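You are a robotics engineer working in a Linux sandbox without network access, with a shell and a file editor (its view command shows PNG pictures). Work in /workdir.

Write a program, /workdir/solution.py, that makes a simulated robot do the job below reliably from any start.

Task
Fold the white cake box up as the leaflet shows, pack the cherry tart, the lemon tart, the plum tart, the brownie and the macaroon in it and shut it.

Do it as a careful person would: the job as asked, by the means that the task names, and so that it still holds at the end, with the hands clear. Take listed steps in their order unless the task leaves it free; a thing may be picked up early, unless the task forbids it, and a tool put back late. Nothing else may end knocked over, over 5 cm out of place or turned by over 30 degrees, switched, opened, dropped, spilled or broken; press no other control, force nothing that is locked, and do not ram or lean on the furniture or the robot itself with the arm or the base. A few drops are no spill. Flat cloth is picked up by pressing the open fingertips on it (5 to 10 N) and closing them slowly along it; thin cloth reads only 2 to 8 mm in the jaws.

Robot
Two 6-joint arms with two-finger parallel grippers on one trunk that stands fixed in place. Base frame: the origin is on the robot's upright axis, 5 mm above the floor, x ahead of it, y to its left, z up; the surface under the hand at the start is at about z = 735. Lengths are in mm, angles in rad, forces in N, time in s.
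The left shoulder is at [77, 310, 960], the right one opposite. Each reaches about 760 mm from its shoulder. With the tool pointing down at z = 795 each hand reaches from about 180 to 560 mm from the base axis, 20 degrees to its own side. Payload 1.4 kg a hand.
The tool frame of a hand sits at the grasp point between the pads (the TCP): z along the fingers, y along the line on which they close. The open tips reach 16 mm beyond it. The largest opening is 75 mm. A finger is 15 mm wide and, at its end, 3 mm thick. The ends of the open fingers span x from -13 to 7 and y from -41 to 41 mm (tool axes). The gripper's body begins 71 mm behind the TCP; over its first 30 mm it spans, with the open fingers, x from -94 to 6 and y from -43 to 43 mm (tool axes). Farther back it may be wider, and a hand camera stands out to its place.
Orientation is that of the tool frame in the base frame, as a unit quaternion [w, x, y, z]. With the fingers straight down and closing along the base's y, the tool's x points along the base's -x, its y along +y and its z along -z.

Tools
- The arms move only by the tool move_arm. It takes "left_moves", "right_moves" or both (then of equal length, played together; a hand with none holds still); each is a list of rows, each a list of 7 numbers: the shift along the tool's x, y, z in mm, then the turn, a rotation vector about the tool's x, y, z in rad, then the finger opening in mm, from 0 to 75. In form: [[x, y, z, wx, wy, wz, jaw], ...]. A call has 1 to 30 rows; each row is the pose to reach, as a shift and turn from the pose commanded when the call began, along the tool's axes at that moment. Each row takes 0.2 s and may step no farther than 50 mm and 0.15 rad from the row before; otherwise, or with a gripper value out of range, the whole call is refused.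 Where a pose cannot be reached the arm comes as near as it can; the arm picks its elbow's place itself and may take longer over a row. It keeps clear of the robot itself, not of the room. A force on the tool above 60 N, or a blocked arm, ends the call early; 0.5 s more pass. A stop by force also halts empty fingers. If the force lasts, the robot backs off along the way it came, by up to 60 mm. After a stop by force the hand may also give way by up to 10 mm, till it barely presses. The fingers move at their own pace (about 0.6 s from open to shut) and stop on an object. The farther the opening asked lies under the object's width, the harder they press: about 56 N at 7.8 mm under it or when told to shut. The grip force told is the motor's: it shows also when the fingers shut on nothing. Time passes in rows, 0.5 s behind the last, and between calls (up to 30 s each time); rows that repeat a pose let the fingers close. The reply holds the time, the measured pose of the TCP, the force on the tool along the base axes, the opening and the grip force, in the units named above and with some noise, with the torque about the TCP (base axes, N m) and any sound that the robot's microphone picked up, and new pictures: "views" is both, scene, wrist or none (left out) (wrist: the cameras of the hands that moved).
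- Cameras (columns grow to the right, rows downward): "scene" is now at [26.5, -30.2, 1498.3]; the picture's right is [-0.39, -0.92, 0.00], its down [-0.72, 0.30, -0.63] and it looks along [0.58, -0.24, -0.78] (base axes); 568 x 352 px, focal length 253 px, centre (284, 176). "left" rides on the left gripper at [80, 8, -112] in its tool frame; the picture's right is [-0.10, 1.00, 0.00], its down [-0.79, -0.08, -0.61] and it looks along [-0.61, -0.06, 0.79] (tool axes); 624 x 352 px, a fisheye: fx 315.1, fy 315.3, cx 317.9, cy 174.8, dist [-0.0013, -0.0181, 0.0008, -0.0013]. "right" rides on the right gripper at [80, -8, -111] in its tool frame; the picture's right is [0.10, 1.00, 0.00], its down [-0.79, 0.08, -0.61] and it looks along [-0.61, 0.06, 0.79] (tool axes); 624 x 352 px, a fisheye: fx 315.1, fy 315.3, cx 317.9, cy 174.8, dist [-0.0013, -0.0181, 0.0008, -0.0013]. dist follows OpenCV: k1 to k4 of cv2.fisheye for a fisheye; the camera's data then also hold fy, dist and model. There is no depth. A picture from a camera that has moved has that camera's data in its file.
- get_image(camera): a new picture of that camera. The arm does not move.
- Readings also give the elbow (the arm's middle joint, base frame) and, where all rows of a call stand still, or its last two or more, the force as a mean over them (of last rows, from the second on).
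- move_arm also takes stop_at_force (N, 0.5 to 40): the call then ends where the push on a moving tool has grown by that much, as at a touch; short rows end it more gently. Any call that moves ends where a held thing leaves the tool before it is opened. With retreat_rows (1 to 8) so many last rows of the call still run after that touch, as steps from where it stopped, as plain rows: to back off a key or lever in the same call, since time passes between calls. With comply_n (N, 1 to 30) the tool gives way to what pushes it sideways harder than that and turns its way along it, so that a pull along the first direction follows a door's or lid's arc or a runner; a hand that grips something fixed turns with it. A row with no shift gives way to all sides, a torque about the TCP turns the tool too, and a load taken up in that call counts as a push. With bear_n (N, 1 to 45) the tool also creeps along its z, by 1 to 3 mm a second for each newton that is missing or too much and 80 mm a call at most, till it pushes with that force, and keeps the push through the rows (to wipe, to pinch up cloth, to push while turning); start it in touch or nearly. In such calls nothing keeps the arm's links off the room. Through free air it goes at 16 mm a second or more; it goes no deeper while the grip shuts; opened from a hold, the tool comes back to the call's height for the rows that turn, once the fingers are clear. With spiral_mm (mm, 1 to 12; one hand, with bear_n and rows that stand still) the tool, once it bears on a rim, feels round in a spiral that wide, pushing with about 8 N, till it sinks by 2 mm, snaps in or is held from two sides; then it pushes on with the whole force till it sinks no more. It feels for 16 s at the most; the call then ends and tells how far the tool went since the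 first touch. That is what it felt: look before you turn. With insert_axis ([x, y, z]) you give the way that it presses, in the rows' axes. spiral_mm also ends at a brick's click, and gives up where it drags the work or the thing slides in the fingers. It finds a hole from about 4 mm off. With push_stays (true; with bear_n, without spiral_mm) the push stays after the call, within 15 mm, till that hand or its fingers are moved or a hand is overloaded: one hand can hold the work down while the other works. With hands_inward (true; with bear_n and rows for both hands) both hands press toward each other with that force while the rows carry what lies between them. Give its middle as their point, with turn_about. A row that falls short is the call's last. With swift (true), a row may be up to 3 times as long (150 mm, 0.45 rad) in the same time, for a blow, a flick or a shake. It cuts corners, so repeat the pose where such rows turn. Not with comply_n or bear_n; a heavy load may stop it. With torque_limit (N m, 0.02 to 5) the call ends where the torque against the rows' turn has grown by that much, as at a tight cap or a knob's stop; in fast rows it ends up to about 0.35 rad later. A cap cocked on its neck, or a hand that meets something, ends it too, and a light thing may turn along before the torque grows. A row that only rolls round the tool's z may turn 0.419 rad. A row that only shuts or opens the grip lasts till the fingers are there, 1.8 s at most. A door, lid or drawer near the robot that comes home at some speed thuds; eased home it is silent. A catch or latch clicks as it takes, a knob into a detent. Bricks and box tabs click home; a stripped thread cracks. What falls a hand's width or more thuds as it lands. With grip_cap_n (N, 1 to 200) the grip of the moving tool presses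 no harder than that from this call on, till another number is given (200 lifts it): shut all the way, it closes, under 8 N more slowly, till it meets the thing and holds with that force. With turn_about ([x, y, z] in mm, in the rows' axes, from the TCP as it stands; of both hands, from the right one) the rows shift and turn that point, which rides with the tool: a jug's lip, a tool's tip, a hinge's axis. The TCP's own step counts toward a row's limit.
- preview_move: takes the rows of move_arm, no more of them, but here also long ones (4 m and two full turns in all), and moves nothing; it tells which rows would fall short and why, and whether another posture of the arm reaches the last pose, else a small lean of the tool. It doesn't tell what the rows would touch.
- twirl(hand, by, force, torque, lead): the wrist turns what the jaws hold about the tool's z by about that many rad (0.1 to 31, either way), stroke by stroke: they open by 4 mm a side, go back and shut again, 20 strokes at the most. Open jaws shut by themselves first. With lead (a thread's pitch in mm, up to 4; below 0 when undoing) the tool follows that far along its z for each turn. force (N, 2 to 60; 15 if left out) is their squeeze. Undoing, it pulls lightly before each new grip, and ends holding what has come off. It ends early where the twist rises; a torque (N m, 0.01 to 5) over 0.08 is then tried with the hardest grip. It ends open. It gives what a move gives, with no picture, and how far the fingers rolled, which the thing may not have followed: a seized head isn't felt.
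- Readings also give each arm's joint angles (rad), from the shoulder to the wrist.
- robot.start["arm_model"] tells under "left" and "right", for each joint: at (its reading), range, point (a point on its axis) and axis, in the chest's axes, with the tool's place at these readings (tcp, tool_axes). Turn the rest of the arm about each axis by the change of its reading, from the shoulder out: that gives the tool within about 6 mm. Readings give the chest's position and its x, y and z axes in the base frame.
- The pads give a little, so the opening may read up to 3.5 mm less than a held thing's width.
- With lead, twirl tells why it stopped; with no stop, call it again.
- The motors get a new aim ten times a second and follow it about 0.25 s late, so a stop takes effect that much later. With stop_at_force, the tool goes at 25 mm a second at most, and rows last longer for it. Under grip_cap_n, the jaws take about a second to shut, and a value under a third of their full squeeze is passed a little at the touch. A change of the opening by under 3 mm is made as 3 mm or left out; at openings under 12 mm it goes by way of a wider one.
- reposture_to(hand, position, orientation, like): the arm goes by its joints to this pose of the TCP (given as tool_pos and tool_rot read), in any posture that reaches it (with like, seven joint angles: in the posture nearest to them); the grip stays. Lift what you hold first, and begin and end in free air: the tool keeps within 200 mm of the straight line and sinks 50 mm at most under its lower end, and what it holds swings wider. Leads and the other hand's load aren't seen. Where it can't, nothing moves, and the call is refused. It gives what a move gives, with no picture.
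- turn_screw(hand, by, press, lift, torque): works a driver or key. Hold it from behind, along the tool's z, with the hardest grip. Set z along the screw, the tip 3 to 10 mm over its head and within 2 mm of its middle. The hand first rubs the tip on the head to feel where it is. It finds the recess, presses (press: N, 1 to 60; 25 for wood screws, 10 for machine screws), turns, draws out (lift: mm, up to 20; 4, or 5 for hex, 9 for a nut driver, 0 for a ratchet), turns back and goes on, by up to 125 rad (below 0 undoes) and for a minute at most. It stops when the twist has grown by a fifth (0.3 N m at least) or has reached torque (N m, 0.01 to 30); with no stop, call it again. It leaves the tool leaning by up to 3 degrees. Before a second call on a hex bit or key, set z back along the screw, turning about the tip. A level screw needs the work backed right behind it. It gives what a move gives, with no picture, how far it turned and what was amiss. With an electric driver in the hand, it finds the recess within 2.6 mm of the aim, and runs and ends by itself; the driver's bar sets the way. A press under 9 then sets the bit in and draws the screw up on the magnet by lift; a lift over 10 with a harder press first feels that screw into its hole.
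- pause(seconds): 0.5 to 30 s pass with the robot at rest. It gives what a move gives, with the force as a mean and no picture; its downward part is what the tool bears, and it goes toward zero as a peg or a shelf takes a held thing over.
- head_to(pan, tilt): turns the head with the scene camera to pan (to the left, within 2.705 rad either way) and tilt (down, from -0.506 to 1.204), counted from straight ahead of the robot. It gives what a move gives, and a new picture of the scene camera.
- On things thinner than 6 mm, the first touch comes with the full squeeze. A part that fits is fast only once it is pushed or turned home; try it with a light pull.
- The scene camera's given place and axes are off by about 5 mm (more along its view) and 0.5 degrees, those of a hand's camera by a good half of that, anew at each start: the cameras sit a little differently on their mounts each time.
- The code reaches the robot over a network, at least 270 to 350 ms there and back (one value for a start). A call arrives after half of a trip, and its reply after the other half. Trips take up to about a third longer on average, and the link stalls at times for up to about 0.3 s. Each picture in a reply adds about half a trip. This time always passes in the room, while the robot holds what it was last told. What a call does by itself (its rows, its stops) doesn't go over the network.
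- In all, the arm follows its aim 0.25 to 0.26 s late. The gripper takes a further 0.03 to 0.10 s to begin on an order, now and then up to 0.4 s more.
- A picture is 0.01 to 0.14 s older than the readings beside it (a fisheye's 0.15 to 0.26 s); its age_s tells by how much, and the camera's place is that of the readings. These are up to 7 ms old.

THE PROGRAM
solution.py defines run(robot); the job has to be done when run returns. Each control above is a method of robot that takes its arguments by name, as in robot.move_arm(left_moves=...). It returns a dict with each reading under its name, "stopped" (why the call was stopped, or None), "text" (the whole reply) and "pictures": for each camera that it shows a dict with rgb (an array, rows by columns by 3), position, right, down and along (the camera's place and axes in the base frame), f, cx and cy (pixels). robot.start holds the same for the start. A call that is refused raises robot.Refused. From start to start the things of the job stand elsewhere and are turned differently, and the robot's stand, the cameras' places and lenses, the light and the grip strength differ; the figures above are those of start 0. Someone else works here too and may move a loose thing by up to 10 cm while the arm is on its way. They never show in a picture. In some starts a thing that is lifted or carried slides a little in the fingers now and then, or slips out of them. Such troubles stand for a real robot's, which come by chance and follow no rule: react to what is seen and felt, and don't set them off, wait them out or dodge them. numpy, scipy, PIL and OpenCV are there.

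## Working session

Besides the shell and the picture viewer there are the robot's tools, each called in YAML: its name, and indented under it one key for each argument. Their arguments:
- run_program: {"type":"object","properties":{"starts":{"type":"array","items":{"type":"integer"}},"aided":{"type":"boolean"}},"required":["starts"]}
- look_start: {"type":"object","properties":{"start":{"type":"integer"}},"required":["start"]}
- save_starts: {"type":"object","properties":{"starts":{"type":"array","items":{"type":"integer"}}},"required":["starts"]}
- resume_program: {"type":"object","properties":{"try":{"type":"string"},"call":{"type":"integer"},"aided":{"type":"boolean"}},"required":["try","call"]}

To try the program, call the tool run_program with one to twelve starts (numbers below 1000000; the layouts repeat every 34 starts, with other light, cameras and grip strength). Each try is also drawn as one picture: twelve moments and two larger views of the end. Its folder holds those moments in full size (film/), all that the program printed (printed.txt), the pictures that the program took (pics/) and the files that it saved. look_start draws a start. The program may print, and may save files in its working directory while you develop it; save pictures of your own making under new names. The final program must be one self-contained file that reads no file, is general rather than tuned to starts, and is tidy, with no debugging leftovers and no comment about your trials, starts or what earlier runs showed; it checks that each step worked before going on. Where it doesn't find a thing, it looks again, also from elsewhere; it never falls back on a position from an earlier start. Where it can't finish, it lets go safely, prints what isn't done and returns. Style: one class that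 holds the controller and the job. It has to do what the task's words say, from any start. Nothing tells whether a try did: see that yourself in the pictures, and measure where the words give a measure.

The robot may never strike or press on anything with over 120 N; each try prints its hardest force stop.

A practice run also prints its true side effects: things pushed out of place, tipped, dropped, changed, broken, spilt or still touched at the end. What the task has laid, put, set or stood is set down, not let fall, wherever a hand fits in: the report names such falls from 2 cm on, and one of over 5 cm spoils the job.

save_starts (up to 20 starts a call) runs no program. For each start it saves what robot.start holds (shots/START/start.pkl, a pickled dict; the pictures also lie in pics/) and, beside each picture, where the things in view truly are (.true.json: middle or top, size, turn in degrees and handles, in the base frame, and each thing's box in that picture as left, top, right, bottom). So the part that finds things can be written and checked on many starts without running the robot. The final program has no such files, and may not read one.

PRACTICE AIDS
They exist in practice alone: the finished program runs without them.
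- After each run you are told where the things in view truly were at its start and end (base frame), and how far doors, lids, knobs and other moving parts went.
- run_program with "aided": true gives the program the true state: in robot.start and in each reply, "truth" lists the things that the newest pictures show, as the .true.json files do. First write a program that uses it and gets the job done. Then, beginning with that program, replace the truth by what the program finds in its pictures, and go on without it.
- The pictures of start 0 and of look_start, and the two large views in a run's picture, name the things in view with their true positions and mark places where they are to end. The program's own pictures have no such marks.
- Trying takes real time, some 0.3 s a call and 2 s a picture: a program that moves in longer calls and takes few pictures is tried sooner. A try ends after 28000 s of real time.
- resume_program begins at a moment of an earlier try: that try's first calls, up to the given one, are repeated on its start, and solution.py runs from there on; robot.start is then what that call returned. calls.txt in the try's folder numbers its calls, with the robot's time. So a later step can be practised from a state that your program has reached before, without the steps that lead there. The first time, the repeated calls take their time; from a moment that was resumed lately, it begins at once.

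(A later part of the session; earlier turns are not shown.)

```bash
cd /workdir && python3 - <<'P'
import sys; sys.path.insert(0,'dev')
from ed import sub
sub('dev/p6_pack.py','''        Jaws that shut in one go overshoot or stop short, so they close step by step. As they make
        no small moves, each step goes by way of a wider opening.
''','''        Jaws that shut in one go overshoot, so they close on a brittle pastry step by step. As they make
        no small moves, each step goes by way of a wider opening.
''')
sub('dev/p6_pack.py','''        deepest, step, force = (9, .4, 1.5) if PASTRIES[kind].brittle else (15, .9, 2.2)
        for jaw in PASTRIES[kind].width - np.arange(-.5, deepest, step):
            self.set_jaws(hand, jaw + 4.5, 2)
            self.set_jaws(hand, jaw, 4)
            if self.holds(hand, force):
                break
''','''        if PASTRIES[kind].brittle:
            for jaw in PASTRIES[kind].width - np.arange(-.5, 9, .4):
                self.set_jaws(hand, jaw + 4.5, 2)
                self.set_jaws(hand, jaw, 4)
                if self.holds(hand, 1.5):
                    break
        else:
            self.set_jaws(hand, 0, 10, 1 + .3 * self.failures)
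''')
P
cat dev/e_g6.py; cat dev/dbg.py; for d in runs/189_start*; do echo $d; grep -v '^ *[0-9]* see' $d/notes.txt | cut -c1-200 | head -30; done
```

```text
def exp(s):
    s.survey(); s.park(*HANDS); s.find_pastries(s.views(s.call('get_image',camera='scene')['pictures'])[0])
    s.berth=lambda hand,kind: np.r_[400,60*(1 if hand=='left' else -1),s.x[2]+50]
    for kind,n in {'cherry tart':20,'lemon tart':20,'plum tart':20}.items():
        out=[]
        try:
            h,start,end=s.take(kind); W=PASTRIES[kind].width; at=partial(s.gripping,start)
            for k in range(n):
                s.set_jaws(h,W+24,1,200); t=s.reading['t']; s.set_jaws(h,0,10,1)
                out.append(f"{s.reading[h+'_gripper_width']:.1f}:{s.reading[h+'_grasp_force']:.1f}:{s.reading['t']-t:.1f}")
            s.move(**{h:[at(0,W+12)]*6+[at(52,70)]},speed=80,views='wrist')
        except Trouble as t: s.failed('x',t)
        s.say('@',kind,*out)
    s.park(*HANDS); s.call('head_to',pan=2.6,tilt=-.4)
import pickle, time, sys, copy, traceback
np.set_printoptions(precision=1,suppress=True,linewidth=220)
TN={'right front ear':'fearR','left front ear':'fearL','right back ear':'bearR','left back ear':'bearL','right side':'sideR','left side':'sideL','front wall':'front','wall top':'top','inner wall':'inner','back wall':'back','lid':'lid','lid flap':'flap','right lid wing':'wingR','left lid wing':'wingL'}
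def FAKE(s): return type(s.robot).__name__=='Fake'
def short(c):
    if isinstance(c,Stance): return f'{c.hand[0]}{c.flip:+d}/{c.along:.0f}/{c.pitch}'
    if callable(c): return c.__name__[:5]
    if isinstance(c,(tuple,list)): return '('+' '.join(map(short,c))+')'
    return f'{c:.0f}' if isinstance(c,float) else str(c)
class Dev(CakeBoxPacker):
    def __init__(s,robot):
        s.log=[]; s.truth={}; s.tt={}; s.ncall=0; s.lines=[]; s.left=None
        super().__init__(robot)
        if 'STATE' in globals():
            import base64,zlib; st=pickle.loads(zlib.decompress(base64.b64decode(STATE))); s.__dict__.update(st); s.goal={h:Way(*g) for h,g in s.goal.items()}; s.reading.update(robot.start if not FAKE(s) else {})
        s.rims=s.rim_points(s.clicks>1); s.note(robot.start); s.log.append(('start',robot.start,None))
    def say(s,*a):
        s.lines.append(f'{s.ncall:3d} '+' '.join(map(str,a)))
    def state(s):
        d={k:copy.deepcopy(v) if k not in('table','free','scenery','board') else v for k,v in s.__dict__.items() if k not in('robot','log','rims','skin','hulls','goal','reading','lines') and not callable(v)}
        d['goal']={h:tuple(g) for h,g in s.goal.items()}; d['reading']={k:v for k,v in s.reading.items() if k not in('pictures','truth','text')}; return d
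    def note(s,r):
        for t in r.get('truth',[]):
            n=t['name'].replace('white cake box ',''); n=TN.get(n,n); s.truth[n]=t; s.tt[n]=s.ncall
    def call(s,name,**a):
        pre=s.state(); r=super().call(name,**a); s.ncall+=1; s.note(r)
        stack=[f.name for f in traceback.extract_stack()[:-1] if f.name not in('move','call','travel','<lambda>')]
        s.log.append((name,r,dict(pre=pre,n=s.ncall,args=a,tag='/'.join(stack[-3:]))))
        for l in r['text'].split('\n'):
            if ('reach' in l or 'heard' in l) and not r['stopped']: s.say('!!',l[:150],stack[-1])
        if r['stopped']: s.say('!!',r['stopped'][:75],stack[-1])
        return r
    def errors(s):
        b=s.truth.get('white cake box'); out=''
        if s.tt.get('white cake box')==s.ncall:
            e=s.x[:3]+[0,0,1.5]-b['centre']; y=np.degrees(wrapped(s.x[5]-np.radians(b['yaw'])))
            if abs(e).max()>4.5 or abs(y)>1.5 or b['tilt']: out+=f" ERR box{e} {y:.1f} t{b['tilt']}"
        for n in NAMES[1:]:
            if s.tt.get(n)==s.ncall and abs(s.truth[n]['now']-s.angle(n))>(5 if n not in('top','inner') else 8): out+=f" ERR {n} {s.angle(n):.0f}/{s.truth[n]['now']:.0f}"
        return out
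    def see(s,reply,*changed,**kw):
        if FAKE(s):
            if s.angle('inner')>70: s.clicks=2
            if changed in(('back','lid'),('lid',)): s.loosen(back=(88,1),lid=(93,1))
            if changed==('lid','flap') and s.angle('lid')>70: s.loosen(flap=(90,1))
            return np.ones((2,len(NAMES)))*30
        s.log[-1][2]['see']=(s.x.copy(),s.P.copy(),changed,dict(s.mount)); was=s.x[PLACE]
        t=super().see(reply,*changed,**kw); d=s.x[PLACE]-was; d[2]=np.degrees(d[2]); e=s.errors(); q=t[0].sum()/t[1].sum()
        if changed or e or q<.72 or abs(d).max()>5: s.say('  see',f'{q:.2f}',*(f'{n}={s.angle(n):.0f}' for n in changed),f'moved {d}' if abs(d).max()>3 else '',e)
        return t
    def bend(s,name,st,*a):
        r=super().bend(name,st,*a); s.say(f"  bend {name} plan {r[0]:.0f} jaw {s.goal[st.hand].jaw:.0f} w {s.reading[st.hand+'_gripper_width']:.0f} g {s.reading[st.hand+'_grasp_force']}"); return r
    def prise(s,name,st,*a):
        r=super().prise(name,st,*a); s.say(f"  bend {name} plan {r[0]:.0f} lift {s.reading[st.hand+'_gripper_width']:.0f} {s.reading[st.hand+'_grasp_force']}"); return r
    def unbend(s,h,*a):
        d=gap(s.tool(h),s.goal[h].pose)[:3]@a[0].args[0][:3,1]; abs(d)>12 and s.say(f'  drift {d:.0f}'); return super().unbend(h,*a)
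    def level_on(s,h,make,axis):
        n=len(s.log); t=super().level_on(h,make,axis); s.say(f'  level {t:.1f} P{-make(0).push[2]:.0f}'+'*'*int(s.slippery),','.join(f"{10*axis@r[h+'_moment']:.0f}" for _,r,_ in s.log[n:])); return t
    def find_fingertips(s,h,p):
        ok=super().find_fingertips(h,p); s.say('  tips',h,ok,s.mount[h]); return ok
    def make_room(s,steps):
        s.left=len(steps) if steps[0].what else s.left; t=time.process_time(); c=super().make_room(steps); s.say(steps[0].what.upper(),short(c),f'room {steps[0].plan()[0]:.0f} cpu {time.process_time()-t:.0f}'); return c
    def slide(s,target):
        s.say('SLIDE',s.x[PLACE]*[1,1,57.3],'->',target*[1,1,57.3]); super().slide(target)
    def drag(s,step):
        a=s.x[PLACE]; super().drag(step); s.say('DRAG',a*[1,1,57.3],'->',s.x[PLACE]*[1,1,57.3])
    def draw_board(s):
        if s.left: return
        a=GRID[s.board].mean(0); n=s.ncall; super().draw_board(); s.ncall>n and s.say('BOARD',a,'->',GRID[s.board].mean(0))
    def close_on(s,h,kind,way):
        n=s.ncall; super().close_on(h,kind,way); s.say('  grip',s.ncall-n,f'{s.goal[h].jaw:.1f}',s.reading[h+'_gripper_width'],s.reading[h+'_grasp_force'])
    def slide_grip(s,path):
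        g,p=super().slide_grip(path); len(path)>2 and s.say('  grip',short(g),len(p),'of',len(path)); return g,p
    def failed(s,step,t):
        s.say('FAIL',str(t)[:110],[f'{f.name}:{f.lineno}' for f in traceback.extract_tb(t.__traceback__)][1:]); s.let_go()
    def note_pastry(s,kind,place):
        super().note_pastry(kind,place); t=s.truth.get(kind)
        if t and s.tt[kind]==s.ncall and not FAKE(s) and s.ncall>8:
            e=place-[*t['centre'][:2],t['foot_top_z'][0],t['yaw']]; e[3]=(e[3]+45)%90-45 if kind=='brownie' else 0
            if abs(e[:3]).max()>18 or traceback.extract_stack()[-2].name=='find_near': s.say('  ',kind,'in' if kind in s.packed else 'at',place[:2].round(),'err',e.round(),'tilt',t['tilt'])
    def find_near(s,hand,reply,kind,place):
        if FAKE(s): return s.note_pastry(kind,place)
        super().find_near(hand,reply,kind,place)
    def find_pastries(s,view):
        if not(FAKE(s) and s.ncall>4): super().find_pastries(view)
    def survey(s):
        if 'STATE' not in globals(): super().survey()
    def steps(s): return super().steps()[-(s.left or 99):]
    def overlay(s,name,pic,x=None,k=2):
        x=s.x if x is None else x; mask=s.hidden(name,pic)
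        im=cv2.resize(pic['rgb'],None,fx=k,fy=k,interpolation=cv2.INTER_CUBIC)
        cs,_=cv2.findContours(cv2.resize(mask.astype(np.uint8),None,fx=k,fy=k),cv2.RETR_LIST,cv2.CHAIN_APPROX_NONE); cv2.drawContours(im,cs,-1,(0,0,255),1)
        idx,P,uv,n,w=s.view_of_rims(name,pic,mask,x)
        if len(idx):
            way,st=s.edges_near(s.whiteness(pic),mask,uv,n,3)
            for p,g in zip(uv,(st>.2)&(abs(way)<1.5)): cv2.circle(im,tuple(int(v) for v in (p+.5)*k),1,(0,255,0) if g else (255,0,0),-1)
        return im
    def save(s):
        open('notes.txt','w').write('\n'.join(s.lines)+'\n')
        if not FAKE(s): s.log.append(('end',{},dict(pre=s.state(),n=s.ncall+1))); pickle.dump(s.log,open('log.pkl','wb'))
def run(robot):
    s=getattr(robot,'Dev',Dev)(robot) if type(robot).__name__=='Fake' else Dev(robot)
    try: exp(s)
    except Exception as e: s.say('EXC',repr(e),[f'{f.name}:{f.lineno}' for f in traceback.extract_tb(e.__traceback__)][2:])
    s.say('END t',round(s.reading['t']),'cpu',round(time.process_time())); s.save(); return s
WATCH=('front','top','inner','fearR','fearL','sideR','sideL')
def rep(s,h,cr,*names):
    if FAKE(s) or not s.truth: return
    F=inverse(s.crease(cr)); T=F@s.tool(h); r=s.reading; w=r[h+'_gripper_width']; j=w/2+1.2
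    s.say(sorted(apply(T,TIP+[[0,j,0],[0,-j,0]])[:,1:].round().astype(int).tolist()),round(np.degrees(np.arctan2(T[1,2],-T[2,2]))),'F',(F[:3,:3]@r[h+'_ft_force']).round(),'w',w,'g',r[h+'_grasp_force'],[round(s.truth[k]['now']) if s.tt.get(k)==s.ncall else '-' for k in names],s.truth['white cake box']['centre'],s.truth['white cake box']['tilt'],tab(s) if 'inner' in names else '')
def tab(s):
    a=np.radians(np.cumsum([s.truth[k]['now'] for k in WATCH[:3]])); L=np.array([41.2,6.8,41.7]); return f'tab {-86.5-L@np.cos(a):.1f}/{1.5+L@np.sin(a):.1f}'
runs/189_start184grep: runs/189_start184/notes.txt: No such file or directory
```

```bash
cd /workdir && sed -n 1,140p dev/p0_head.py; cat dev/logs.py
```

```text
"""Folds the cake box as its leaflet shows, packs the five pastries in it and shuts it.

Lengths are in mm and poses are 4x4 matrices. The box frame has its origin on the table under the
middle of the box's floor, u towards the box's right side, v towards its back and z up.
"""
import re
from collections import namedtuple
from contextlib import suppress
from functools import cache, partial
from itertools import product

import cv2
import numpy as np
from scipy.spatial import ConvexHull
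from scipy.spatial.distance import cdist
from scipy.spatial.transform import Rotation

HANDS = ('left', 'right')
OTHER = {'left': 'right', 'right': 'left'}
UP = np.array([0., 0., 1.])


def rotation(vector):
    return cv2.Rodrigues(np.asarray(vector, float))[0]


def rotvec(matrix):
    return Rotation.from_matrix(matrix).as_rotvec()


def unit(v):
    v = np.asarray(v, float)
    return v / (np.linalg.norm(v, axis=-1, keepdims=True) + 1e-12)


def about(axis, degrees):
    return rotation(unit(axis) * np.radians(degrees))


def pose(R=np.eye(3), p=(0, 0, 0)):
    M = np.eye(4)
    M[:3, :3], M[:3, 3] = R, p
    return M


def inverse(M):
    return pose(M[:3, :3].T, -M[:3, :3].T @ M[:3, 3])


def apply(M, points):
    return np.asarray(points, float) @ M[:3, :3].T + M[:3, 3]


def nudged(M, twist):
    """The pose shifted by twist[:3] and turned on the spot by twist[3:]."""
    return pose(rotation(twist[3:]) @ M[:3, :3], M[:3, 3] + twist[:3])


def gap(A, B):
    """The twist that nudges pose A into pose B."""
    return np.r_[B[:3, 3] - A[:3, 3], rotvec(B[:3, :3] @ A[:3, :3].T)]


def inside(polygon, points):
    a = np.asarray(polygon, float)
    b = np.roll(a, -1, 0)
    x, y = points[:, 0, None], points[:, 1, None]
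    cross = (b[:, 0] - a[:, 0]) * (y - a[:, 1]) / (b[:, 1] - a[:, 1] + 1e-12) + a[:, 0]
    return (((a[:, 1] > y) != (b[:, 1] > y)) & (x < cross)).sum(1) % 2 == 1


def project(picture, points):
    """Pixels of points that are given in the camera's own frame."""
    x, y, z = points[..., 0], points[..., 1], points[..., 2]
    if picture.get('model') == 'fisheye':
        r = np.hypot(x, y) + 1e-9
        angle = np.arctan2(r, z)
        scale = angle * np.polyval([*picture['dist'][::-1], 1], np.minimum(angle, 1.4) ** 2) / r
    else:
        scale = 1 / np.maximum(z, 1.)
    return np.stack([picture['cx'] + picture['f'] * scale * x,
                     picture['cy'] + picture.get('fy', picture['f']) * scale * y], -1)


def rays(picture, pixels):
    """Unit rays through pixels, in the camera's own frame."""
    pixels = np.asarray(pixels, float)
    x = (pixels[..., 0] - picture['cx']) / picture['f']
    y = (pixels[..., 1] - picture['cy']) / picture.get('fy', picture['f'])
    if picture.get('model') != 'fisheye':
        return unit(np.stack([x, y, np.ones_like(x)], -1))
    angle = r = np.hypot(x, y) + 1e-9
    for _ in range(6):
        angle = r / np.polyval([*picture['dist'][::-1], 1], angle ** 2)
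    return np.stack([np.sin(angle) * x / r, np.sin(angle) * y / r, np.cos(angle)], -1)


def sample(image, pixels):
    pixels = np.asarray(pixels, np.float32)
    return cv2.remap(image, pixels[..., 0], pixels[..., 1], cv2.INTER_LINEAR, borderMode=cv2.BORDER_REPLICATE)


def corners(low, high):
    return np.array([[x, y, z] for x in (low[0], high[0]) for y in (low[1], high[1]) for z in (low[2], high[2])], float)


def filled(vertices):
    """Points along the edges of a convex body."""
    pairs = np.unique(np.sort(ConvexHull(vertices).simplices[:, [[0, 1], [1, 2], [2, 0]]].reshape(-1, 2)), axis=0)
    return np.unique(np.vstack([np.linspace(a, b, int(np.linalg.norm(b - a) / 18) + 2) for a, b in vertices[pairs]]), axis=0)


def finer(path, parts):
    """The path with each leg cut into parts."""
    path = np.array(path, float)
    return np.vstack([path[:1], *np.linspace(path[:-1], path[1:], parts + 1, axis=1)[:, 1:]])


def polar(radius, degrees):
    return radius * np.array([np.cos(np.radians(degrees)), np.sin(np.radians(degrees))])


def wrapped(radians):
    return (radians + np.pi) % (2 * np.pi) - np.pi


# A grid of places (x, y) on and around the table, CELL apart.
CELL = 4.
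GRID = np.stack(np.meshgrid(np.arange(0, 1100, CELL), np.arange(-900, 760, CELL), indexing='ij'), -1)


def cells(points):
    """Column and row of places in the grid."""
    return (np.asarray(points)[..., 1::-1] - GRID[0, 0, ::-1]) / CELL


def disc(radius):
    return cv2.getStructuringElement(cv2.MORPH_ELLIPSE, (2 * radius + 1,) * 2)


import sys,pickle,glob,copy; sys.path.insert(0,'/workdir'); sys.path.insert(0,'/workdir/dev')
import numpy as np, cv2
from PIL import Image
def load(run): return pickle.load(open(f'/workdir/runs/{run}/log.pkl','rb'))
def runs(pat): return sorted(p.split('/')[-2] for p in glob.glob(f'/workdir/runs/{pat}/log.pkl'))
def sheet(ims,cols,out='/tmp/a.png',k=1,labels=None):
    ims=[cv2.resize(np.ascontiguousarray(i if i.ndim==3 else np.dstack([i]*3)).astype(np.uint8),(int(ims[0].shape[1]*k),int(ims[0].shape[0]*k)),interpolation=cv2.INTER_AREA if k<=1 else cv2.INTER_CUBIC) for i in ims]
    for i,l in zip(ims,labels or []): cv2.putText(i,str(l),(3,14),0,.5,(255,255,0),1)
    while len(ims)%cols: ims.append(ims[0]*0)
    Image.fromarray(np.vstack([np.hstack(ims[i:i+cols]) for i in range(0,len(ims),cols)])).save(out)
```

```bash
cd /workdir && ls runs | tail -45 | tr '\n' ' '; ls runs/189_start184 runs/185_start188; cat runs/189_start184/printed.txt | head; for d in runs/18[6-8]_start*; do echo $d; grep '@' $d/notes.txt | cut -c1-400; done; tail -5 runs/185_start188/calls.txt | cut -c1-300; grep -n "^PASTRIES" -B12 -A12 dev/p0_head.py
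```

```text
178_start160 178_start161 179_start134 180_start134 181_start150 181_start161 181_start168 182_start150 182_start168 183_start171 183_start172 183_start173 183_start174 183_start175 183_start176 183_start177 183_start178 183_start179 183_start180 183_start181 183_start182 184_start151 184_start174 184_start178 185_start183 185_start184 185_start185 185_start186 185_start187 185_start188 185_start189 185_start190 185_start191 185_start192 185_start193 185_start194 186_start184 186_start191 187_start184 188_start184 189_start184 190_start173 190_start174 190_start178 190_start192 runs/185_start188:
calls.txt
film
film.png
pics
printed.txt
solution.py

runs/189_start184:
calls.txt
film
film.png
printed.txt
solution.py
None
t: 176.0
left_tool_pos: [242.1, 485.2, 1003.1]
left_tool_rot: [-0.032, 0.02, 0.999, 0.002]
left_ft_force: [1.0, 0.0, -0.6]
left_moment: [-0.01, -0.01, 0.03]
left_gripper_width: 75.1
left_grasp_force: 0.1
left_joint angles: [-0.658, 0.117, 0.0, 1.623, 1.449, 1.613, -0.696]
left_elbow: [100.0, 331.2, 1222.1]
runs/186_start184
runs/186_start191
runs/187_start184
runs/188_start184
303 1228.7 s move_arm
304 1234.8 s move_arm
305 1246.0 s move_arm
306 1249.5 s move_arm
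307 1249.8 s get_image
210-SLOTS = [[(s * 36.5, -77.6), (s * 72.8, -77.6), (s * 72.8, -81.4), (s * 36.5, -81.4)][::s] for s in (1, -1)]
211-
212-
213-def turned_body(*rings, sides=16):
214-    """Points round a body, from its rings (radius, height)."""
215-    return np.array([[*polar(radius, (k + .5) * 360 / sides), z] for radius, z in rings for k in range(sides)])
216-
217-
218-# For each pastry its width, the height at which to grip it, whether it is brittle, its body and the part of it
219-# that shows its own colour.
220-Pastry = namedtuple('Pastry', 'width waist brittle body face')
221-TART = Pastry(46, 10, False, turned_body((19, 0), (23, 20)), turned_body((17, 20)))
222:PASTRIES = {'cherry tart': TART, 'lemon tart': TART, 'plum tart': TART,
223-            'brownie': Pastry(40, 11, False, *[turned_body((28, 0), (28, 24), sides=4)] * 2),
224-            'macaroon': Pastry(42, 6, True, *[turned_body((20, 0), (21, 6), (18, 16), (10, 23), (1, 25))] * 2)}
225-
226-# The thickness of their board, and the height at which they are carried.
227-BOARD, CARRY = 12., 62.
228-
229-# Places (u, v) for them in the box, and the room there.
230-BERTHS = [(-48, 41), (-48, -30), (48, 41), (48, -30), (0, 6), (0, 46), (0, -35), (-52, 6), (52, 6)]
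231-UNDER_LID = [(-87, -73), (87, -73), (87, 88), (-87, 88)]
232-
233-# A pastry farther than FAR from both shoulders is hard to reach; the board is then drawn nearer by NUDGE.
234-FAR, NUDGE = 670., np.array([-36., 0, 0])grep: runs/187_start184/notes.txt: No such file or directory
grep: runs/188_start184/notes.txt: No such file or directory
```

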